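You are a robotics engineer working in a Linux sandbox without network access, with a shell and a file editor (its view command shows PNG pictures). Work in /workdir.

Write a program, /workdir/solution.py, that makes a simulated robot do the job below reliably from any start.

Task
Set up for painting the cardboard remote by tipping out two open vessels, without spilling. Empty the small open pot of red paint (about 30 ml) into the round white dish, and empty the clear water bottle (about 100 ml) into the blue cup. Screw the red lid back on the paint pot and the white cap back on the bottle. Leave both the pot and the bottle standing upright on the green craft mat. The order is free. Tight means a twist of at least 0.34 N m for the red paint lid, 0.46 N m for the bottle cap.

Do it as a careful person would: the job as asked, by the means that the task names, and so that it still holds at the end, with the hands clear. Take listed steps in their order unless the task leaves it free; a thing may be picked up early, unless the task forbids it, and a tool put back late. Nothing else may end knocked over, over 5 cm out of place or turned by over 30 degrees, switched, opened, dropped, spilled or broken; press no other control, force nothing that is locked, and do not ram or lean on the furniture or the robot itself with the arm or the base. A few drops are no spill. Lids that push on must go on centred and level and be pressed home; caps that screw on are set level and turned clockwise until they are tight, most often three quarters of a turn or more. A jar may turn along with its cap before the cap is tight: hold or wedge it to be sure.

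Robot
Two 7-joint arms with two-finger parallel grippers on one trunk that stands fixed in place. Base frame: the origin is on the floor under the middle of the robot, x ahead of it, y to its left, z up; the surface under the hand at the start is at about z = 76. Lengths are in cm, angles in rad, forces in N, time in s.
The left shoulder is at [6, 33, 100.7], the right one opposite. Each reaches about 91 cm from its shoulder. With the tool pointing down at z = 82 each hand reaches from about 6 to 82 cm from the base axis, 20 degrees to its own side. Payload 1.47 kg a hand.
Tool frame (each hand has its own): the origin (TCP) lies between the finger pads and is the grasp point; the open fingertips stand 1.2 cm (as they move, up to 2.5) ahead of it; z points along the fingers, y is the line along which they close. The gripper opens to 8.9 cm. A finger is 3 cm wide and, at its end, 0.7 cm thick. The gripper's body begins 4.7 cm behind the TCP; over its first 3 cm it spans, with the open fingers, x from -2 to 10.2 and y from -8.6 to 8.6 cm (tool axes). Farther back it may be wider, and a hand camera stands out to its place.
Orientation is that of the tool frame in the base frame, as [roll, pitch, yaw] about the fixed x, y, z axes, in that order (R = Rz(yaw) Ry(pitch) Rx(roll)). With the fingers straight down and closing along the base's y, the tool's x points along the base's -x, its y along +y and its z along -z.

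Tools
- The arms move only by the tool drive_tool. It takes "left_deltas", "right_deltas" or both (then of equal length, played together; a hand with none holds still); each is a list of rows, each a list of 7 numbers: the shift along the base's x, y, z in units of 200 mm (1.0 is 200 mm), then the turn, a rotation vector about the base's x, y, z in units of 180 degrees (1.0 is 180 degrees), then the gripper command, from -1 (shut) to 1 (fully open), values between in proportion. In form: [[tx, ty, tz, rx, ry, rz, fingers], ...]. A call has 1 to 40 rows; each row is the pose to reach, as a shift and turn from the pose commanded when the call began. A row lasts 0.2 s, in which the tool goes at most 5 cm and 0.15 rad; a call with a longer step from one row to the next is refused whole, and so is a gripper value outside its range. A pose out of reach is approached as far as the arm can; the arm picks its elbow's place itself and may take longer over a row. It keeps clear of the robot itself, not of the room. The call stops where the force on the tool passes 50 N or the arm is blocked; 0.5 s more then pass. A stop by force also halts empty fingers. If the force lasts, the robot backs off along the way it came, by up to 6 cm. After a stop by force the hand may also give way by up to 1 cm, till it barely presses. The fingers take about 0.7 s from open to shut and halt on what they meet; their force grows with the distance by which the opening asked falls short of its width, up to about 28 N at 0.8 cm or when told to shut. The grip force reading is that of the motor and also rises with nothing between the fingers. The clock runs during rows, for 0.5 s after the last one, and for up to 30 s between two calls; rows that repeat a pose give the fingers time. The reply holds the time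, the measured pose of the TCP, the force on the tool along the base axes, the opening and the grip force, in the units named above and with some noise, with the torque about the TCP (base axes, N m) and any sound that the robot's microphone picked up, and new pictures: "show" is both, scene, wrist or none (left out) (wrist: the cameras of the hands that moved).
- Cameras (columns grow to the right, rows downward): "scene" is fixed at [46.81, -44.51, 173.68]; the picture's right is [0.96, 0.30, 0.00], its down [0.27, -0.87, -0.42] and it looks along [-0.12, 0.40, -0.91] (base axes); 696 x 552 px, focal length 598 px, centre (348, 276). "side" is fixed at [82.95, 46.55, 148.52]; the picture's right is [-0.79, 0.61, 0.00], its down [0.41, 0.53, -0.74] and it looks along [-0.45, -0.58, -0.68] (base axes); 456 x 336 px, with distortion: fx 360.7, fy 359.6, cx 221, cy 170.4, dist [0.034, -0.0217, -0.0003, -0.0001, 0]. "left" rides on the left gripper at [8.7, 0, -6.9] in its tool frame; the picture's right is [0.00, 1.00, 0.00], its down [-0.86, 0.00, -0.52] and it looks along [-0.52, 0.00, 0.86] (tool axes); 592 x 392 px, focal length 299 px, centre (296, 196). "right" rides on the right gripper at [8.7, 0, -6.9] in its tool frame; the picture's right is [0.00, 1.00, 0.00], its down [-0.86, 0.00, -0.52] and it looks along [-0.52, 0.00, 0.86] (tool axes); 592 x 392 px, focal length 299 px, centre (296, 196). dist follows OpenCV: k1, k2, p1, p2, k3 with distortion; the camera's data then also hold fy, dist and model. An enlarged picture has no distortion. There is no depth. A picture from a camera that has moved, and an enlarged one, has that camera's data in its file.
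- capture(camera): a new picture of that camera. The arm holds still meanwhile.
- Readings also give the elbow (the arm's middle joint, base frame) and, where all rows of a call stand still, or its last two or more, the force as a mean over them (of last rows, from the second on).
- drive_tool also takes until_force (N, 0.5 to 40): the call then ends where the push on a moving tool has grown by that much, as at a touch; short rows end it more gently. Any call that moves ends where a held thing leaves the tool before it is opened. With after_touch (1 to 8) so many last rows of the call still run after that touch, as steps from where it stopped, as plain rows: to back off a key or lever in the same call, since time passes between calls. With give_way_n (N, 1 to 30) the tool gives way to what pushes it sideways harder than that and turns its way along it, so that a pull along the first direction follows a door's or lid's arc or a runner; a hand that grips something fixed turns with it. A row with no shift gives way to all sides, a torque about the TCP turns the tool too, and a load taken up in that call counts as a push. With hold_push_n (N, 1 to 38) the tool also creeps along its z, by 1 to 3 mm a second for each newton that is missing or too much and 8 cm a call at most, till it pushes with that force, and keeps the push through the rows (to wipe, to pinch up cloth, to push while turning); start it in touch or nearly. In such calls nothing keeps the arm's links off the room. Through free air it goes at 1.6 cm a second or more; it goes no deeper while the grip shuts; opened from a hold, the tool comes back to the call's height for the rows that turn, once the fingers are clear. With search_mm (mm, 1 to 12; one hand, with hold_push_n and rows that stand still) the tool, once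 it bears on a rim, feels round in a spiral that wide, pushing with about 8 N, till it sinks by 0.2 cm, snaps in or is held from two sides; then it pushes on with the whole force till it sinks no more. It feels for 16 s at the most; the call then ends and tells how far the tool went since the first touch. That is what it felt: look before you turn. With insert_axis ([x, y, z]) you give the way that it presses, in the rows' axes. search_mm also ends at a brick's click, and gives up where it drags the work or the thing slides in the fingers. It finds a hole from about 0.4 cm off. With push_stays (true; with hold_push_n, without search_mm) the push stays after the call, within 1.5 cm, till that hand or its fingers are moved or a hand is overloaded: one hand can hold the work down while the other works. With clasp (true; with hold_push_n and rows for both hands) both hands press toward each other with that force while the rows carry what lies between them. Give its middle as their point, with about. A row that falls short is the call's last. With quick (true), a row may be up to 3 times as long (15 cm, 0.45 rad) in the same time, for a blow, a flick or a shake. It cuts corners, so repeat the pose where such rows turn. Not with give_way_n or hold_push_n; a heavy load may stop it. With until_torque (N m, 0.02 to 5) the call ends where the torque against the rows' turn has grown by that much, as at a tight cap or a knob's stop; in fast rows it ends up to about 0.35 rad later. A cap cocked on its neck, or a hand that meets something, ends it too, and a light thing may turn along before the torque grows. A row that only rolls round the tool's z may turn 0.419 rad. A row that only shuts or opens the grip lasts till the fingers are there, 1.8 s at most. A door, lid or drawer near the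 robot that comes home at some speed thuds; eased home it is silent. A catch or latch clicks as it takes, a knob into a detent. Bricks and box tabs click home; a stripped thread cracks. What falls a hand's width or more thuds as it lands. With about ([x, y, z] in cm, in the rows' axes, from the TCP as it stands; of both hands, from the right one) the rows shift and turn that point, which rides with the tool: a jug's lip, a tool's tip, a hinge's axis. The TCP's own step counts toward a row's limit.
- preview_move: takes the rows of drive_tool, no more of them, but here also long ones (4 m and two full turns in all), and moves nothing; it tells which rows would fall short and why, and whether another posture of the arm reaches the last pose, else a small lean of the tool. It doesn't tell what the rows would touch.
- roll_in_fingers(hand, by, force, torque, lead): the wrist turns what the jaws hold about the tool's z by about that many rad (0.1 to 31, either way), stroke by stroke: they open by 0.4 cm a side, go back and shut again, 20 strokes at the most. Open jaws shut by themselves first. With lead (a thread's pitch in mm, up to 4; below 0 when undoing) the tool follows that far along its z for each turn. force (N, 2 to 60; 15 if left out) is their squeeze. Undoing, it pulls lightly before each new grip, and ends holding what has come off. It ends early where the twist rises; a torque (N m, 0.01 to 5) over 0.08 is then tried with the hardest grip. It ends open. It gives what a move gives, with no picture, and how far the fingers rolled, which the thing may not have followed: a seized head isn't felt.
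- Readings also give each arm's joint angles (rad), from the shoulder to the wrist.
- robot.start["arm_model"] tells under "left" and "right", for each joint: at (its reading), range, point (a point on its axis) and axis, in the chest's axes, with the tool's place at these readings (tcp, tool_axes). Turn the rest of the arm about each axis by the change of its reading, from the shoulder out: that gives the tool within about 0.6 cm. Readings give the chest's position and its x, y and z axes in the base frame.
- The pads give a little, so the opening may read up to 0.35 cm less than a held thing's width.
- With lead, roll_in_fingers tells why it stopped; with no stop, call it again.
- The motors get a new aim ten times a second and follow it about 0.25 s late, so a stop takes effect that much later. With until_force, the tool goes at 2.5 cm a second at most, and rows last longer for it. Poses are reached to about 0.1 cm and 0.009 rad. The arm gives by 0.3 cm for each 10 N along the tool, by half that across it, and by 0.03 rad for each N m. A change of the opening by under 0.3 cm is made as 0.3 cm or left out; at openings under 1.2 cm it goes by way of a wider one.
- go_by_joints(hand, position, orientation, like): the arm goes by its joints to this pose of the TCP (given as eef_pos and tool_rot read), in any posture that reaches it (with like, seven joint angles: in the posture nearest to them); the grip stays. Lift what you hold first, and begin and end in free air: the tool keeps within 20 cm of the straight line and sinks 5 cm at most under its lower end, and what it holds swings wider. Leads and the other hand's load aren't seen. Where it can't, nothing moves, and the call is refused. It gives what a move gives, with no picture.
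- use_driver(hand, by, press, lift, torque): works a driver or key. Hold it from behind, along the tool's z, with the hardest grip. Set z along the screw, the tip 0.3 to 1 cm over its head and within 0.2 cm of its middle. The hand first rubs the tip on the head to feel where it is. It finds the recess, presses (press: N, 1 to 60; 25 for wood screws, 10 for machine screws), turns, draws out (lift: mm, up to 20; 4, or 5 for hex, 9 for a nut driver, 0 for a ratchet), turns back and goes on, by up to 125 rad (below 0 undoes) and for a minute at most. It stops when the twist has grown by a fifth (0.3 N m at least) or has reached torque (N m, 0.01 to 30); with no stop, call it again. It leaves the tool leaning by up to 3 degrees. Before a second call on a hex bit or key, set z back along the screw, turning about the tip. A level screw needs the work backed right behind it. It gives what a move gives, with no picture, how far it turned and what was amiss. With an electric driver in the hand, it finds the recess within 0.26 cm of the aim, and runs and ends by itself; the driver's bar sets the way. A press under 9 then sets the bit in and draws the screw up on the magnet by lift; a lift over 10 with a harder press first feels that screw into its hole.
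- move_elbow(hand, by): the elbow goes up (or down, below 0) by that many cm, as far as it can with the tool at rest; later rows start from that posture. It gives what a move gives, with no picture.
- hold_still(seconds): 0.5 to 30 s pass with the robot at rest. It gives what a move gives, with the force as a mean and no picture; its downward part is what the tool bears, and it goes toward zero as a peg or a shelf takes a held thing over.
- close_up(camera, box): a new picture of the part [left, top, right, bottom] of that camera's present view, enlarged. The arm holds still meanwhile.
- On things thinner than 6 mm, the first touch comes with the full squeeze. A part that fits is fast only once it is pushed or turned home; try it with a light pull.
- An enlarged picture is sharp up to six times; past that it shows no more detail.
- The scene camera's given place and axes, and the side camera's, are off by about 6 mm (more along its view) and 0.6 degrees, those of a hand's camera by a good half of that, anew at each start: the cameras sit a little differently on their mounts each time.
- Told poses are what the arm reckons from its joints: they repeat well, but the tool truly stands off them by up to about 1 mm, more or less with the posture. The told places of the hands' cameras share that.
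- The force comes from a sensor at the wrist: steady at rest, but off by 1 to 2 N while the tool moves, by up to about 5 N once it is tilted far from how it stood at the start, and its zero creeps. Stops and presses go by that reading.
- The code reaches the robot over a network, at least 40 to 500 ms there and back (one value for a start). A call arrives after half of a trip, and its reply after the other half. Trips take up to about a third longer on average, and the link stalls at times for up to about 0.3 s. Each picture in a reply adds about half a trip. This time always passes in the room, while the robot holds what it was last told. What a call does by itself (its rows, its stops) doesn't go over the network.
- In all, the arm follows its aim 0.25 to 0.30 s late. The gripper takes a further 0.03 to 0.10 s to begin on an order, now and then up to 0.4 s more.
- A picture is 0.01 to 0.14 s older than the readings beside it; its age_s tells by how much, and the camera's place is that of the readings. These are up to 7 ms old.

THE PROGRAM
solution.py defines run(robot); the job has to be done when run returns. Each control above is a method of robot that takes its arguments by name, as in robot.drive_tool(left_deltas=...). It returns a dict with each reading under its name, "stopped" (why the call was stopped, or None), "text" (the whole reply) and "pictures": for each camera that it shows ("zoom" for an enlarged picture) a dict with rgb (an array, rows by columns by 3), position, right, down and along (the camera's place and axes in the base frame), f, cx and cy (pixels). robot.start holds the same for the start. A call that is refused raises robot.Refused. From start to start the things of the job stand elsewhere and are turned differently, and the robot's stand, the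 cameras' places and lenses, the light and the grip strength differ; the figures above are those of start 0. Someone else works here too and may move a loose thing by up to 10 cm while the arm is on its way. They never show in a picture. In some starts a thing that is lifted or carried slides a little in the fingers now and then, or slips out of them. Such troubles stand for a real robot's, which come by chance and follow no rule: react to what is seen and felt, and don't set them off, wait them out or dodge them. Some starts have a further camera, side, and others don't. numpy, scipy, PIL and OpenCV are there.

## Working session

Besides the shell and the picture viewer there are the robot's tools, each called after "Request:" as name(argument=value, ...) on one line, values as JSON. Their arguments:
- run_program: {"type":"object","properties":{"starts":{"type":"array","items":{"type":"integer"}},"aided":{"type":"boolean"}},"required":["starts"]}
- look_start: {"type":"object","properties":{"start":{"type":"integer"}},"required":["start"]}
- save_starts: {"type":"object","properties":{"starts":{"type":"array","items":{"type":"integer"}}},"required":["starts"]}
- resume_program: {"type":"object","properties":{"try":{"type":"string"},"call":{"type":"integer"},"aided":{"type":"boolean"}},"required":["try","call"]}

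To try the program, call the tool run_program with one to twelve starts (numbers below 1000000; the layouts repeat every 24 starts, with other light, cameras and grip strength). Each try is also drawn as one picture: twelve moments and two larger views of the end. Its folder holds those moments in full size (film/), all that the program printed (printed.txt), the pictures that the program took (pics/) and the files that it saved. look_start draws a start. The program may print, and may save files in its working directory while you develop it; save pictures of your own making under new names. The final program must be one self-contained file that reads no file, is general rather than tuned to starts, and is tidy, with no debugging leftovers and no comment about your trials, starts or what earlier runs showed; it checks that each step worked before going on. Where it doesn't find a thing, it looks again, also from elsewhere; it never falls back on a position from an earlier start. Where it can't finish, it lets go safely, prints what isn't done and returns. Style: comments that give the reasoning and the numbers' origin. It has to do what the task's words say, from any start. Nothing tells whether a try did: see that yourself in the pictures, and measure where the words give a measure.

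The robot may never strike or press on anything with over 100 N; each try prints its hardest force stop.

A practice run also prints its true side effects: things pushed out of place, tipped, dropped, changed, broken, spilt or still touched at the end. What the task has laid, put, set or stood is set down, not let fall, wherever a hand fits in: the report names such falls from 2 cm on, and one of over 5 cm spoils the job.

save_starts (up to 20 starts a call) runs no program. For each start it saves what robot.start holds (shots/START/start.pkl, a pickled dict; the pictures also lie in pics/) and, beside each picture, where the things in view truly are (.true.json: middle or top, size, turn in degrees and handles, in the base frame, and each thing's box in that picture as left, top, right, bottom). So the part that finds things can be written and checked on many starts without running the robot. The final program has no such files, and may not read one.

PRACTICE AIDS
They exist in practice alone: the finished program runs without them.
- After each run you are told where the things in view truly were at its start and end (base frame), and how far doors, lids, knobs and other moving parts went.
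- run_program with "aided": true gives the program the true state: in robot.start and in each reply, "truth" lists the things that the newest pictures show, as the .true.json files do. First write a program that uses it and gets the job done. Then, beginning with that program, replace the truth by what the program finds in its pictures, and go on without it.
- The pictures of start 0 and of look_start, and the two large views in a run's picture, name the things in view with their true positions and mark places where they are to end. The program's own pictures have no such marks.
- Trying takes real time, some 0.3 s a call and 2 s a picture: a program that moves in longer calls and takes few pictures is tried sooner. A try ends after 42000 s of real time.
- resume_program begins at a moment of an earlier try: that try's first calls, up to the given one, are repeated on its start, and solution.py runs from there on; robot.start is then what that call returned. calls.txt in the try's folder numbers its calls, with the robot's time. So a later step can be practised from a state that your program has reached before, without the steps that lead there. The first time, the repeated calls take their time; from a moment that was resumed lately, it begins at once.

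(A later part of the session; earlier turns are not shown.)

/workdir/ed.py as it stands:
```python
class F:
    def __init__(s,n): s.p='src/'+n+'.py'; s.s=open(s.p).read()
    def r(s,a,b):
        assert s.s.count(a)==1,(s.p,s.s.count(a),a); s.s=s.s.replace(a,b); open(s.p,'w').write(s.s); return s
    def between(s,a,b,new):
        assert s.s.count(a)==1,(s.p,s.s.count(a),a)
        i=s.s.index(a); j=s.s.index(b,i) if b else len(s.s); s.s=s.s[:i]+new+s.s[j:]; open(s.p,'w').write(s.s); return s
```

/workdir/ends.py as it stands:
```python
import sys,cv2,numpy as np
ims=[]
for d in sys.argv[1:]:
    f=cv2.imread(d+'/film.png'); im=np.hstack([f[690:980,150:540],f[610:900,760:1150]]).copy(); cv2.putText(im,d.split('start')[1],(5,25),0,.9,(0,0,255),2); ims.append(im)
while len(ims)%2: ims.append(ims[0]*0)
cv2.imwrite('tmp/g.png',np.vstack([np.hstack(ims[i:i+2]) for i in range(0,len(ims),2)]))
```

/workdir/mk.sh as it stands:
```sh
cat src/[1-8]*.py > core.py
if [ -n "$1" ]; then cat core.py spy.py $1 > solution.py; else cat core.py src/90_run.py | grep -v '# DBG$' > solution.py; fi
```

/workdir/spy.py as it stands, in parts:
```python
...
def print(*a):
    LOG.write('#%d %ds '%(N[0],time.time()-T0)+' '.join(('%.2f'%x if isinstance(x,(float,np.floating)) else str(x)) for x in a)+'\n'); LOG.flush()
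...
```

```bash
cd /workdir && sed -n 52,72p runs/036_start79/log.txt | cut -c1-120; grep -h "lighter" runs/03[146]_*/log.txt | awk '{printf "%s ",$4}'
```

```text
#162 1023s wanted bottle 0.82 2.24 0.82
#167 1030s wanted bottle 0.81 2.22 0.81
#169 1039s    true bottle world [ 40.5 -44.4  84.4] -> right [ 0.29 -0.02  0.38] tilt 0 yaw 163.00
#170 1040s in hand bottle [-0.04 -0.24  0.89] 0.56
#174 1047s plan pour 0.93 heads 50.00 160.00
#176 1066s in hand bottle [-0.08  0.    0.01] 0.64 0.64
#176 1066s grip bottle gap 0.00
#180 1073s wanted cup 1.02 1.84 1.02
#192 1312s lighter 0.57
#193 1314s in hand bottle [-0.01  0.08 -0.08] 0.64 0.64
#193 1314s grip bottle gap 0.00
#197 1323s plan spot [56.  -9.6] 1.00 -0.28 -0.28
#197 1323s plan spot [ 61.6 -10.4] 1.00 -0.11 -0.11
#197 1323s plan spot [57.6 -4.8] 1.00 -0.35 -0.35
#197 1324s plan spot [66.4 -8.8] 0.99 -0.30 -0.30
#197 1324s plan spot [63.2 -4.8] 1.00 -0.40 -0.40
#197 1325s plan spot [56.8  0.8] 1.00 -0.53 -0.53
#197 1326s plan spot [57.6  6.4] 0.98 -0.62 -0.62
#197 1326s plan spot [62.4  0.8] 0.84 -0.52 -0.52
#197 1326s Looking again: there is no room on the mat to close the bottle.
#205 1380s    true bottle right [ 0.29 -0.02  0.38] -> world [ 40.5 -44.2  84.4] tilt 0 yaw 143.00
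0.57 0.93 0.07 0.97 0.23 0.97 0.37 1.07 0.27 1.13 0.57 1.20 0.30 1.30 0.47 1.17 0.40 0.93 -0.10 1.13 0.83 1.33 0.27 1.07 0.33 0.57 0.60 0.90 0.77 1.00 0.07 1.10 0.53 1.13 0.33 1.03 0.20 1.07 0.63 0.93 0.23 0.87 0.53 0.70 0.03 0.87 0.23 1.10 -0.20 0.87 0.37 1.07 0.30 0.57 0.33 1.03 
```

```bash
cd /workdir && python - <<'E'
from ed import F
F('50_plan').r("f'there is no room on the mat to close the {vessel.name}'","f'the {vessel.name} cannot be brought to a free place on the mat'")
E
sh mk.sh; awk 'length>100' solution.py; grep -c "DBG" solution.py; python -c "import solution"; md5sum solution.py; cp solution.py tmp/solution_v38.py; rm -rf tmp/src_v38; cp -r src tmp/src_v38; tail -8 solution.py
```

```text
0
9296af5626ec9d290415f5c6f904365c  solution.py
        hand.grasp(load)


def run(robot):
    job = Job(robot)
    job.work()
    undone = job.undone(POT, BOTTLE) + job.flaws
    print(f'Not done: {"; ".join(undone)}.' if undone else 'All done.')
```

Request:
run_program(starts=[103,104,105,106,107,108,109,110,112,113,114,115])

```text
start 103: the program ran to its end; ended at 598 s after 329 calls; force stops 0; side effects: none; picture: runs/037_start103/film.png
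truly, at the start (base frame, cm): red paint pot middle [33.7, 30.4, 78.7], turned 51.0 degrees; mixing dish middle [43.8, 16.1, 77.5], turned 6.0 degrees; green craft mat top [63.3, -0.3, 76.3], turned -95.0 degrees; water bottle middle [40.5, -44.4, 84.4], turned 163.0 degrees; brush water cup middle [42.7, -17.1, 80.3], turned -162.0 degrees; bottle cap middle [51.8, -24.4, 76.8], turned -95.0 degrees; red paint lid middle [32.1, 17.3, 76.6], turned -95.0 degrees; remote shell middle [58.5, -44.6, 77.7], turned -73.0 degrees; cover panel middle [55.9, -44.8, 76.1], turned -74.0 degrees; open glue tube middle [50.3, -49.9, 76.3], turned 154.0 degrees; card offcut middle [59.2, 21.5, 76.5], turned 35.0 degrees; card offcut middle [58.5, 25.7, 76.5], turned -70.0 degrees; card offcut middle [63.3, 20.9, 76.5], turned -25.0 degrees; scrap tray middle [62.7, 23.3, 77.5], turned -95.0 degrees; card offcut middle [61.6, 24.6, 76.5], turned -115.0 degrees
truly, at the end (base frame, cm): red paint pot middle [60.6, 5.9, 79.0], turned 8.0 degrees; mixing dish middle [43.8, 16.1, 77.5], turned 6.0 degrees; green craft mat top [63.3, -0.3, 76.3], turned -95.0 degrees; water bottle middle [55.6, -6.6, 84.7], turned 130.0 degrees; brush water cup middle [42.7, -17.1, 80.3], turned -162.0 degrees; bottle cap middle [55.6, -6.6, 92.7], turned 99.0 degrees; card offcut middle [58.5, 25.7, 76.5], turned -70.0 degrees; remote shell middle [58.5, -44.6, 77.7], turned -73.0 degrees; open glue tube middle [50.3, -49.9, 76.3], turned 154.0 degrees; cover panel middle [55.9, -44.8, 76.1], turned -74.0 degrees
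truly, parts that move: glue timer dial turns from 0 (shut) to 355 (open) degrees: 0 at the start, 0 to 0 on the way, 0 at the end
Looking again: the bottle cannot be brought to a free place on the mat.
All done.

start 104: the program ran to its end; ended at 623 s after 332 calls; force stops 0; side effects: none; picture: runs/037_start104/film.png
truly, at the start (base frame, cm): red paint pot middle [47.7, 16.3, 78.7], turned -152.0 degrees; mixing dish middle [38.0, -7.8, 77.5], turned -139.0 degrees; green craft mat top [63.3, -4.7, 76.3], turned -93.0 degrees; water bottle middle [27.6, -41.5, 84.4], turned 79.0 degrees; brush water cup middle [27.3, -24.1, 80.3], turned 109.0 degrees; red paint lid middle [31.5, 11.7, 76.6], turned -93.0 degrees
truly, at the end (base frame, cm): red paint pot middle [57.5, 2.6, 79.0], turned 133.0 degrees; mixing dish middle [38.0, -7.8, 77.5], turned -139.0 degrees; green craft mat top [63.4, -4.7, 76.3], turned -93.0 degrees; water bottle middle [57.4, -12.4, 84.7], turned 8.0 degrees; brush water cup middle [27.3, -24.1, 80.3], turned 109.0 degrees; bottle cap middle [57.4, -12.4, 92.7], turned -34.0 degrees; card offcut middle [57.6, 21.1, 76.5], turned -68.0 degrees
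Looking again: the cap has slid in the right hand.
All done.

start 105: the program ran to its end; ended at 509 s after 276 calls; force stops 0; side effects: none; picture: runs/037_start105/film.png
truly, at the start (base frame, cm): red paint pot middle [31.7, 31.8, 78.7], turned 70.0 degrees; mixing dish middle [48.5, 28.6, 77.5], turned 38.0 degrees; green craft mat top [68.3, 9.0, 76.3], turned -84.0 degrees; water bottle middle [36.4, -13.0, 84.4], turned 157.0 degrees; brush water cup middle [48.2, -1.9, 80.3], turned -25.0 degrees; red paint lid middle [34.3, 20.3, 76.6], turned -84.0 degrees; bottle cap middle [61.6, -16.9, 76.8], turned -84.0 degrees; card offcut middle [60.2, 29.6, 76.5], turned 46.0 degrees; card offcut middle [58.6, 33.6, 76.5], turned -59.0 degrees
truly, at the end (base frame, cm): red paint pot middle [61.0, 14.3, 79.0], turned 23.0 degrees; mixing dish middle [48.5, 28.6, 77.5], turned 38.0 degrees; green craft mat top [68.3, 9.0, 76.3], turned -84.0 degrees; water bottle middle [62.4, -1.2, 84.7], turned 36.0 degrees; brush water cup middle [48.2, -1.9, 80.3], turned -25.0 degrees; card offcut middle [58.6, 33.6, 76.5], turned -59.0 degrees; red paint lid middle [61.0, 14.3, 81.5], turned 54.0 degrees; card offcut middle [60.2, 29.6, 76.5], turned 46.0 degrees; bottle cap middle [62.4, -1.2, 92.7], turned 151.0 degrees
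All done.

start 106: the program ran to its end; ended at 515 s after 275 calls; force stops 0; side effects: none; picture: runs/037_start106/film.png
truly, at the start (base frame, cm): red paint pot middle [47.3, 26.5, 78.7], turned 20.0 degrees; mixing dish middle [49.0, 4.3, 77.5], turned -90.0 degrees; green craft mat top [66.4, 0.7, 76.3], turned -95.0 degrees; water bottle middle [33.7, -16.6, 84.4], turned 145.0 degrees; brush water cup middle [38.1, 2.3, 80.3], turned 7.0 degrees; bottle cap middle [54.8, -23.4, 76.8], turned -95.0 degrees; red paint lid middle [35.3, 18.5, 76.6], turned -95.0 degrees
truly, at the end (base frame, cm): red paint pot middle [60.0, 9.2, 79.0], turned -38.0 degrees; mixing dish middle [49.0, 4.3, 77.5], turned -90.0 degrees; green craft mat top [66.4, 0.7, 76.3], turned -95.0 degrees; water bottle middle [59.2, -8.7, 84.7], turned 15.0 degrees; brush water cup middle [38.1, 2.3, 80.3], turned 7.0 degrees; bottle cap middle [59.2, -8.7, 92.7], turned 158.0 degrees; open glue tube middle [53.2, -48.7, 76.3], turned 154.0 degrees
All done.

start 107: the program ran to its end; ended at 585 s after 328 calls; force stops 0; side effects: none; picture: runs/037_start107/film.png
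truly, at the start (base frame, cm): red paint pot middle [40.6, 19.4, 78.7], turned 0.0 degrees; mixing dish middle [43.3, 0.3, 77.5], turned 6.0 degrees; green craft mat top [61.6, -7.9, 76.3], turned -96.0 degrees; water bottle middle [39.5, -51.4, 84.4], turned 10.0 degrees; brush water cup middle [26.8, -11.7, 80.3], turned 20.0 degrees; red paint lid middle [30.7, 10.3, 76.6], turned -96.0 degrees; card offcut middle [57.9, 14.0, 76.5], turned 34.0 degrees; bottle cap middle [49.7, -31.8, 76.8], turned -96.0 degrees; card offcut middle [57.2, 18.2, 76.5], turned -71.0 degrees; card offcut middle [62.0, 13.3, 76.5], turned -26.0 degrees; scrap tray middle [61.4, 15.8, 77.5], turned -96.0 degrees; card offcut middle [60.3, 17.1, 76.5], turned -116.0 degrees; green craft mat middle [61.6, -7.9, 76.1], turned -97.0 degrees; card offcut middle [63.8, 17.9, 76.5], turned 4.0 degrees; card offcut middle [65.1, 14.9, 76.5], turned 119.0 degrees; remote shell middle [56.0, -52.1, 77.7], turned -74.0 degrees
truly, at the end (base frame, cm): red paint pot middle [57.9, -0.4, 79.0], turned -49.0 degrees; mixing dish middle [43.3, 0.3, 77.5], turned 6.0 degrees; green craft mat top [61.6, -7.9, 76.3], turned -96.0 degrees; water bottle middle [53.8, -16.9, 84.7], turned -13.0 degrees; brush water cup middle [26.8, -11.7, 80.3], turned 20.0 degrees; bottle cap middle [53.8, -16.9, 92.7], turned 32.0 degrees
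truly, parts that move: glue timer dial turns from 0 (shut) to 355 (open) degrees: 0 at the start, 0 to 0 on the way, 0 at the end
Looking again: the cap has slid in the right hand.
All done.

start 108: the program ran to its end; ended at 512 s after 273 calls; force stops 0; side effects: none; picture: runs/037_start108/film.png
truly, at the start (base frame, cm): red paint pot middle [42.4, 28.7, 78.7], turned 91.0 degrees; mixing dish middle [32.4, 31.6, 77.5], turned 86.0 degrees; green craft mat top [62.4, 8.2, 76.3], turned -87.0 degrees; water bottle middle [37.0, -15.3, 84.4], turned -75.0 degrees; brush water cup middle [33.2, -3.6, 80.3], turned -62.0 degrees; bottle cap middle [54.4, -17.3, 76.8], turned -87.0 degrees; red paint lid middle [29.0, 21.2, 76.6], turned -87.0 degrees
truly, at the end (base frame, cm): red paint pot middle [58.3, 19.5, 79.0], turned -6.0 degrees; mixing dish middle [32.4, 31.6, 77.5], turned 86.0 degrees; green craft mat top [62.4, 8.2, 76.3], turned -87.0 degrees; water bottle middle [57.1, -2.5, 84.7], turned 176.0 degrees; brush water cup middle [33.2, -3.6, 80.3], turned -62.0 degrees; red paint lid middle [58.3, 19.5, 81.5], turned 142.0 degrees; bottle cap middle [57.1, -2.5, 92.7], turned 157.0 degrees; card offcut middle [53.9, 33.3, 76.5], turned -62.0 degrees; card offcut middle [55.3, 29.2, 76.5], turned 43.0 degrees; card offcut middle [57.2, 32.6, 76.5], turned -107.0 degrees; scrap tray middle [58.4, 31.5, 77.5], turned -87.0 degrees; card offcut middle [59.4, 29.2, 76.5], turned -17.0 degrees; open glue tube middle [56.5, -42.7, 76.3], turned 162.0 degrees; card offcut middle [60.5, 34.0, 76.5], turned 13.0 degrees
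All done.

start 109: the program ran to its end; ended at 570 s after 315 calls; force stops 0; side effects: none; picture: runs/037_start109/film.png
truly, at the start (base frame, cm): red paint pot middle [26.4, 29.3, 78.7], turned 115.0 degrees; mixing dish middle [37.5, 18.6, 77.5], turned 97.0 degrees; green craft mat top [58.7, 2.5, 76.3], turned 91.0 degrees; water bottle middle [36.3, 0.6, 84.4], turned -107.0 degrees; brush water cup middle [26.4, -4.3, 80.3], turned -88.0 degrees; red paint lid middle [27.4, 16.9, 76.6], turned -83.0 degrees; card offcut middle [51.5, 30.4, 76.5], turned -58.0 degrees; card offcut middle [53.1, 26.5, 76.5], turned 47.0 degrees; card offcut middle [54.8, 30.0, 76.5], turned -103.0 degrees; scrap tray middle [56.1, 29.0, 77.5], turned -83.0 degrees; card offcut middle [57.2, 26.7, 76.5], turned -13.0 degrees; card offcut middle [58.0, 31.6, 76.5], turned 17.0 degrees; card offcut middle [60.0, 28.9, 76.5], turned 132.0 degrees
truly, at the end (base frame, cm): red paint pot middle [52.1, 14.3, 79.0], turned 75.0 degrees; mixing dish middle [37.5, 18.6, 77.5], turned 97.0 degrees; green craft mat top [58.7, 2.5, 76.3], turned 91.0 degrees; water bottle middle [52.7, -4.9, 84.7], turned 145.0 degrees; brush water cup middle [26.4, -4.3, 80.3], turned -88.0 degrees; bottle cap middle [52.7, -4.9, 92.7], turned 163.0 degrees; red paint lid middle [52.1, 14.3, 81.5], turned 117.0 degrees; card offcut middle [51.5, 30.4, 76.5], turned -58.0 degrees; card offcut middle [53.1, 26.5, 76.5], turned 47.0 degrees; card offcut middle [54.8, 30.0, 76.5], turned -103.0 degrees; scrap tray middle [56.1, 29.0, 77.5], turned -83.0 degrees; card offcut middle [57.2, 26.7, 76.5], turned -13.0 degrees; card offcut middle [58.0, 31.6, 76.5], turned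 17.0 degrees; card offcut middle [60.0, 28.9, 76.5], turned 132.0 degrees
Looking again: the cap slipped out of the right hand.
All done.

start 110: the program ran to its end; ended at 568 s after 272 calls; force stops 0; side effects: none; picture: runs/037_start110/film.png
truly, at the start (base frame, cm): red paint pot middle [46.0, 17.0, 78.7], turned -48.0 degrees; mixing dish middle [31.0, 4.1, 77.5], turned -17.0 degrees; green craft mat top [62.8, -5.3, 76.3], turned -97.0 degrees; water bottle middle [34.1, -37.3, 84.4], turned 36.0 degrees; brush water cup middle [28.5, -10.0, 80.3], turned 82.0 degrees; bottle cap middle [50.3, -29.0, 76.8], turned -97.0 degrees; red paint lid middle [32.3, 13.5, 76.6], turned -97.0 degrees; remote shell middle [56.2, -49.4, 77.7], turned -75.0 degrees; cover panel middle [53.6, -49.5, 76.1], turned -76.0 degrees; open glue tube middle [47.8, -54.3, 76.3], turned 152.0 degrees
truly, at the end (base frame, cm): red paint pot middle [57.0, 2.7, 79.0], turned -112.0 degrees; mixing dish middle [31.0, 4.1, 77.5], turned -17.0 degrees; green craft mat top [62.8, -5.3, 76.3], turned -97.0 degrees; water bottle middle [54.4, -15.1, 84.7], turned -11.0 degrees; brush water cup middle [28.5, -10.0, 80.3], turned 82.0 degrees; bottle cap middle [54.4, -15.1, 92.7], turned 155.0 degrees
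All done.

start 112: the program ran to its end; ended at 562 s after 271 calls; force stops 0; side effects: none; picture: runs/037_start112/film.png
truly, at the start (base frame, cm): red paint pot middle [38.3, 21.7, 78.7], turned -110.0 degrees; mixing dish middle [42.0, -3.9, 77.5], turned -175.0 degrees; green craft mat top [65.6, -7.9, 76.3], turned -96.0 degrees; water bottle middle [45.6, -29.3, 84.4], turned 165.0 degrees; brush water cup middle [38.6, -17.1, 80.3], turned -146.0 degrees; red paint lid middle [34.7, 10.2, 76.6], turned -96.0 degrees; bottle cap middle [53.8, -31.8, 76.8], turned -96.0 degrees
truly, at the end (base frame, cm): red paint pot middle [59.5, 0.0, 79.0], turned -157.0 degrees; mixing dish middle [42.0, -3.9, 77.5], turned -175.0 degrees; green craft mat top [65.7, -7.9, 76.3], turned -96.0 degrees; water bottle middle [57.3, -16.6, 84.7], turned 76.0 degrees; brush water cup middle [38.6, -17.1, 80.3], turned -146.0 degrees; bottle cap middle [57.3, -16.6, 92.7], turned 134.0 degrees
All done.

start 113: the program ran to its end; ended at 618 s after 331 calls; force stops 0; side effects: none; picture: runs/037_start113/film.png
truly, at the start (base frame, cm): red paint pot middle [52.5, 28.0, 78.7], turned 136.0 degrees; mixing dish middle [49.0, 14.3, 77.5], turned 177.0 degrees; green craft mat top [69.9, 3.7, 76.3], turned -91.0 degrees; water bottle middle [38.8, -5.1, 84.4], turned 95.0 degrees; brush water cup middle [50.8, -5.2, 80.3], turned 117.0 degrees; red paint lid middle [37.8, 19.5, 76.6], turned -91.0 degrees; card offcut middle [63.7, 29.4, 76.5], turned -66.0 degrees; bottle cap middle [59.8, -21.1, 76.8], turned -91.0 degrees; card offcut middle [64.7, 25.2, 76.5], turned 39.0 degrees; card offcut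 middle [66.9, 28.5, 76.5], turned -111.0 degrees; scrap tray middle [68.0, 27.2, 77.5], turned -91.0 degrees; card offcut middle [68.8, 24.8, 76.5], turned -21.0 degrees
truly, at the end (base frame, cm): red paint pot middle [67.1, 10.4, 79.0], turned 82.0 degrees; mixing dish middle [49.0, 14.3, 77.5], turned 177.0 degrees; green craft mat top [70.0, 3.7, 76.3], turned -91.0 degrees; water bottle middle [63.2, -6.1, 84.7], turned 22.0 degrees; brush water cup middle [50.8, -5.2, 80.3], turned 117.0 degrees; bottle cap middle [63.2, -6.1, 92.7], turned -115.0 degrees
Looking again: the cap has slid in the right hand.
All done.

start 114: the program ran to its end; ended at 488 s after 275 calls; force stops 0; side effects: none; picture: runs/037_start114/film.png
truly, at the start (base frame, cm): red paint pot middle [46.7, 28.0, 78.7], turned 126.0 degrees; mixing dish middle [48.6, -11.3, 77.5], turned 7.0 degrees; green craft mat top [65.4, -1.8, 76.3], turned -92.0 degrees; water bottle middle [44.2, -35.7, 84.4], turned 49.0 degrees; brush water cup middle [36.3, -16.1, 80.3], turned 79.0 degrees; red paint lid middle [33.4, 14.3, 76.6], turned -92.0 degrees
truly, at the end (base frame, cm): red paint pot middle [58.1, 5.3, 79.0], turned 66.0 degrees; mixing dish middle [48.6, -11.3, 77.5], turned 7.0 degrees; green craft mat top [65.4, -1.7, 76.3], turned -92.0 degrees; water bottle middle [65.4, -11.5, 84.7], turned -32.0 degrees; brush water cup middle [36.3, -16.1, 80.3], turned 79.0 degrees; bottle cap middle [65.4, -11.5, 92.7], turned 118.0 degrees; card offcut middle [59.3, 23.9, 76.5], turned -67.0 degrees
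All done.

start 115: the program ran to its end; ended at 490 s after 279 calls; force stops 0; side effects: none; picture: runs/037_start115/film.png
truly, at the start (base frame, cm): red paint pot middle [32.2, 27.7, 78.7], turned 178.0 degrees; mixing dish middle [45.5, 28.8, 77.5], turned -63.0 degrees; green craft mat top [58.6, 0.5, 76.3], turned 102.0 degrees; water bottle middle [39.4, -22.7, 84.4], turned 172.0 degrees; brush water cup middle [35.1, -8.8, 80.3], turned 54.0 degrees; red paint lid middle [30.9, 19.3, 76.6], turned -88.0 degrees; card offcut middle [57.4, 26.5, 76.5], turned 42.0 degrees; card offcut middle [56.2, 30.6, 76.5], turned -63.0 degrees
truly, at the end (base frame, cm): red paint pot middle [49.5, 10.2, 79.0], turned 72.0 degrees; mixing dish middle [45.5, 28.8, 77.5], turned -63.0 degrees; green craft mat top [58.6, 0.5, 76.3], turned 102.0 degrees; water bottle middle [52.8, -4.6, 84.7], turned 83.0 degrees; brush water cup middle [35.1, -8.8, 80.3], turned 54.0 degrees; bottle cap middle [52.8, -4.6, 92.7], turned 132.0 degrees; red paint lid middle [49.5, 10.2, 81.5], turned 29.0 degrees; card offcut middle [56.2, 30.6, 76.5], turned -63.0 degrees; card offcut middle [57.4, 26.5, 76.5], turned 42.0 degrees; card offcut middle [59.4, 29.9, 76.5], turned -108.0 degrees; scrap tray middle [60.7, 28.7, 77.5], turned -88.0 degrees; open glue tube middle [56.5, -45.4, 76.3], turned 160.0 degrees
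All done.
```

```bash
cd /workdir && python ends.py runs/037_* && cat runs/037_start109/printed.txt && md5sum solution.py runs/037_start109/solution.py && grep -nE "start [0-9]|trial|earlier run|DBG|open\(|np\.load|truth" solution.py; grep -n "print(" solution.py; wc -l solution.py
```

```text
Looking again: the cap slipped out of the right hand.
All done.
9296af5626ec9d290415f5c6f904365c  solution.py
9296af5626ec9d290415f5c6f904365c  runs/037_start109/solution.py
1259:                print(f'Looking again: {trouble}.')
1651:    print(f'Not done: {"; ".join(undone)}.' if undone else 'All done.')
1651 solution.py
```

View /workdir/tmp/g.png

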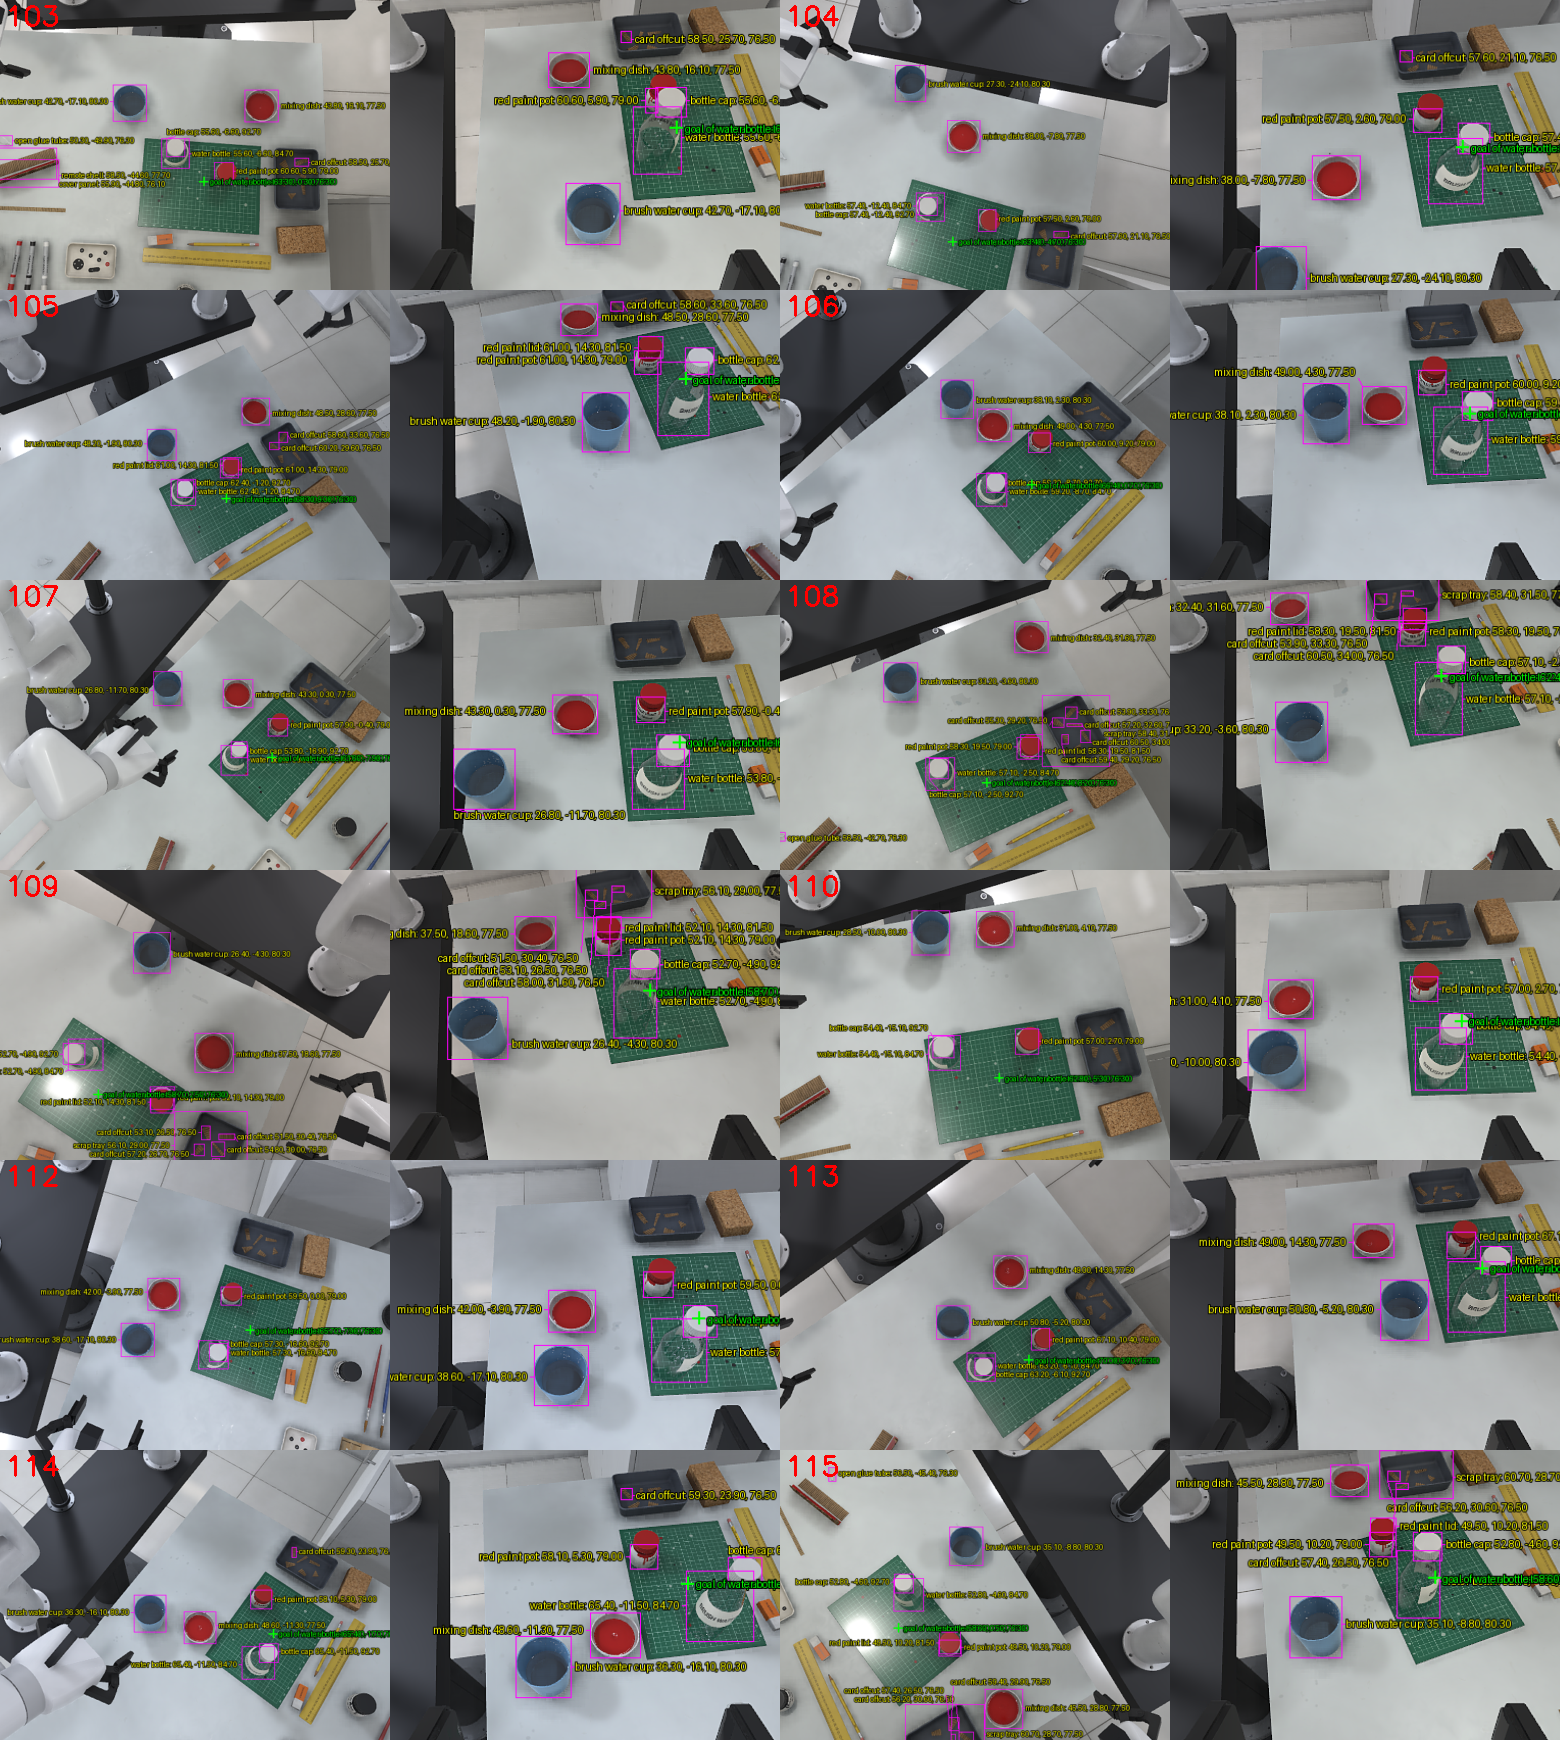

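View /workdir/runs/037_start109/film.png

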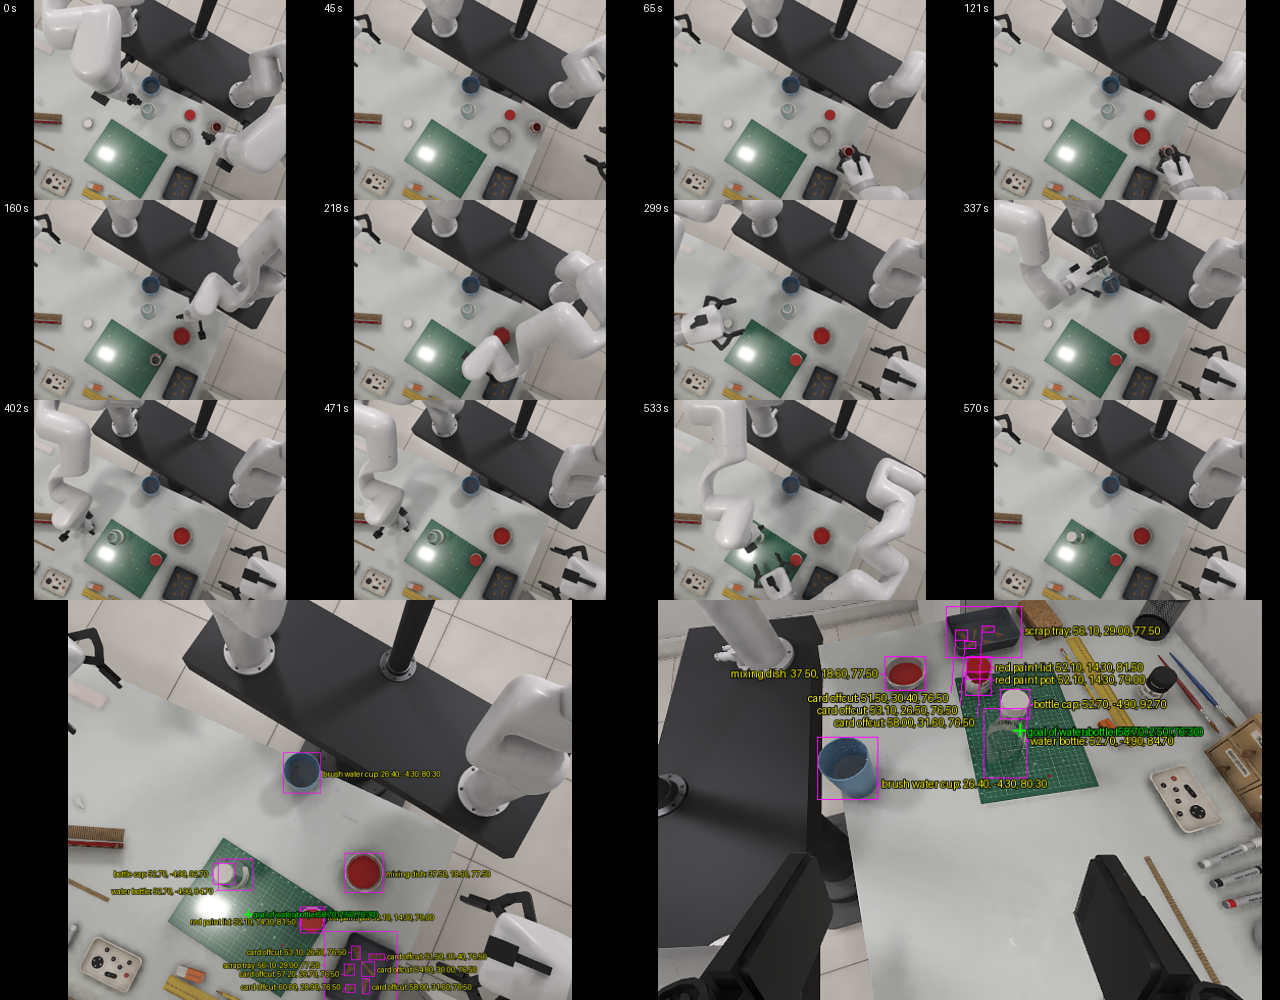

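```bash
cd /workdir && md5sum solution.py runs/037_*/solution.py | awk '{print $1}' | sort | uniq -c && python -c "import solution; print(callable(solution.run))" && grep -nE "^(import|from) " solution.py && for d in runs/037_*; do echo "$d: $(tr '\n' ' ' < $d/printed.txt)"; done
```

```text
     13 9296af5626ec9d290415f5c6f904365c
True
11:from collections import namedtuple
12:from contextlib import suppress
13:from functools import cached_property
15:import cv2
16:import numpy as np
17:from scipy import ndimage
18:from scipy.spatial.transform import Rotation
runs/037_start103: Looking again: the bottle cannot be brought to a free place on the mat. All done. 
runs/037_start104: Looking again: the cap has slid in the right hand. All done. 
runs/037_start105: All done. 
runs/037_start106: All done. 
runs/037_start107: Looking again: the cap has slid in the right hand. All done. 
runs/037_start108: All done. 
runs/037_start109: Looking again: the cap slipped out of the right hand. All done. 
runs/037_start110: All done. 
runs/037_start112: All done. 
runs/037_start113: Looking again: the cap has slid in the right hand. All done. 
runs/037_start114: All done. 
runs/037_start115: All done. 
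```

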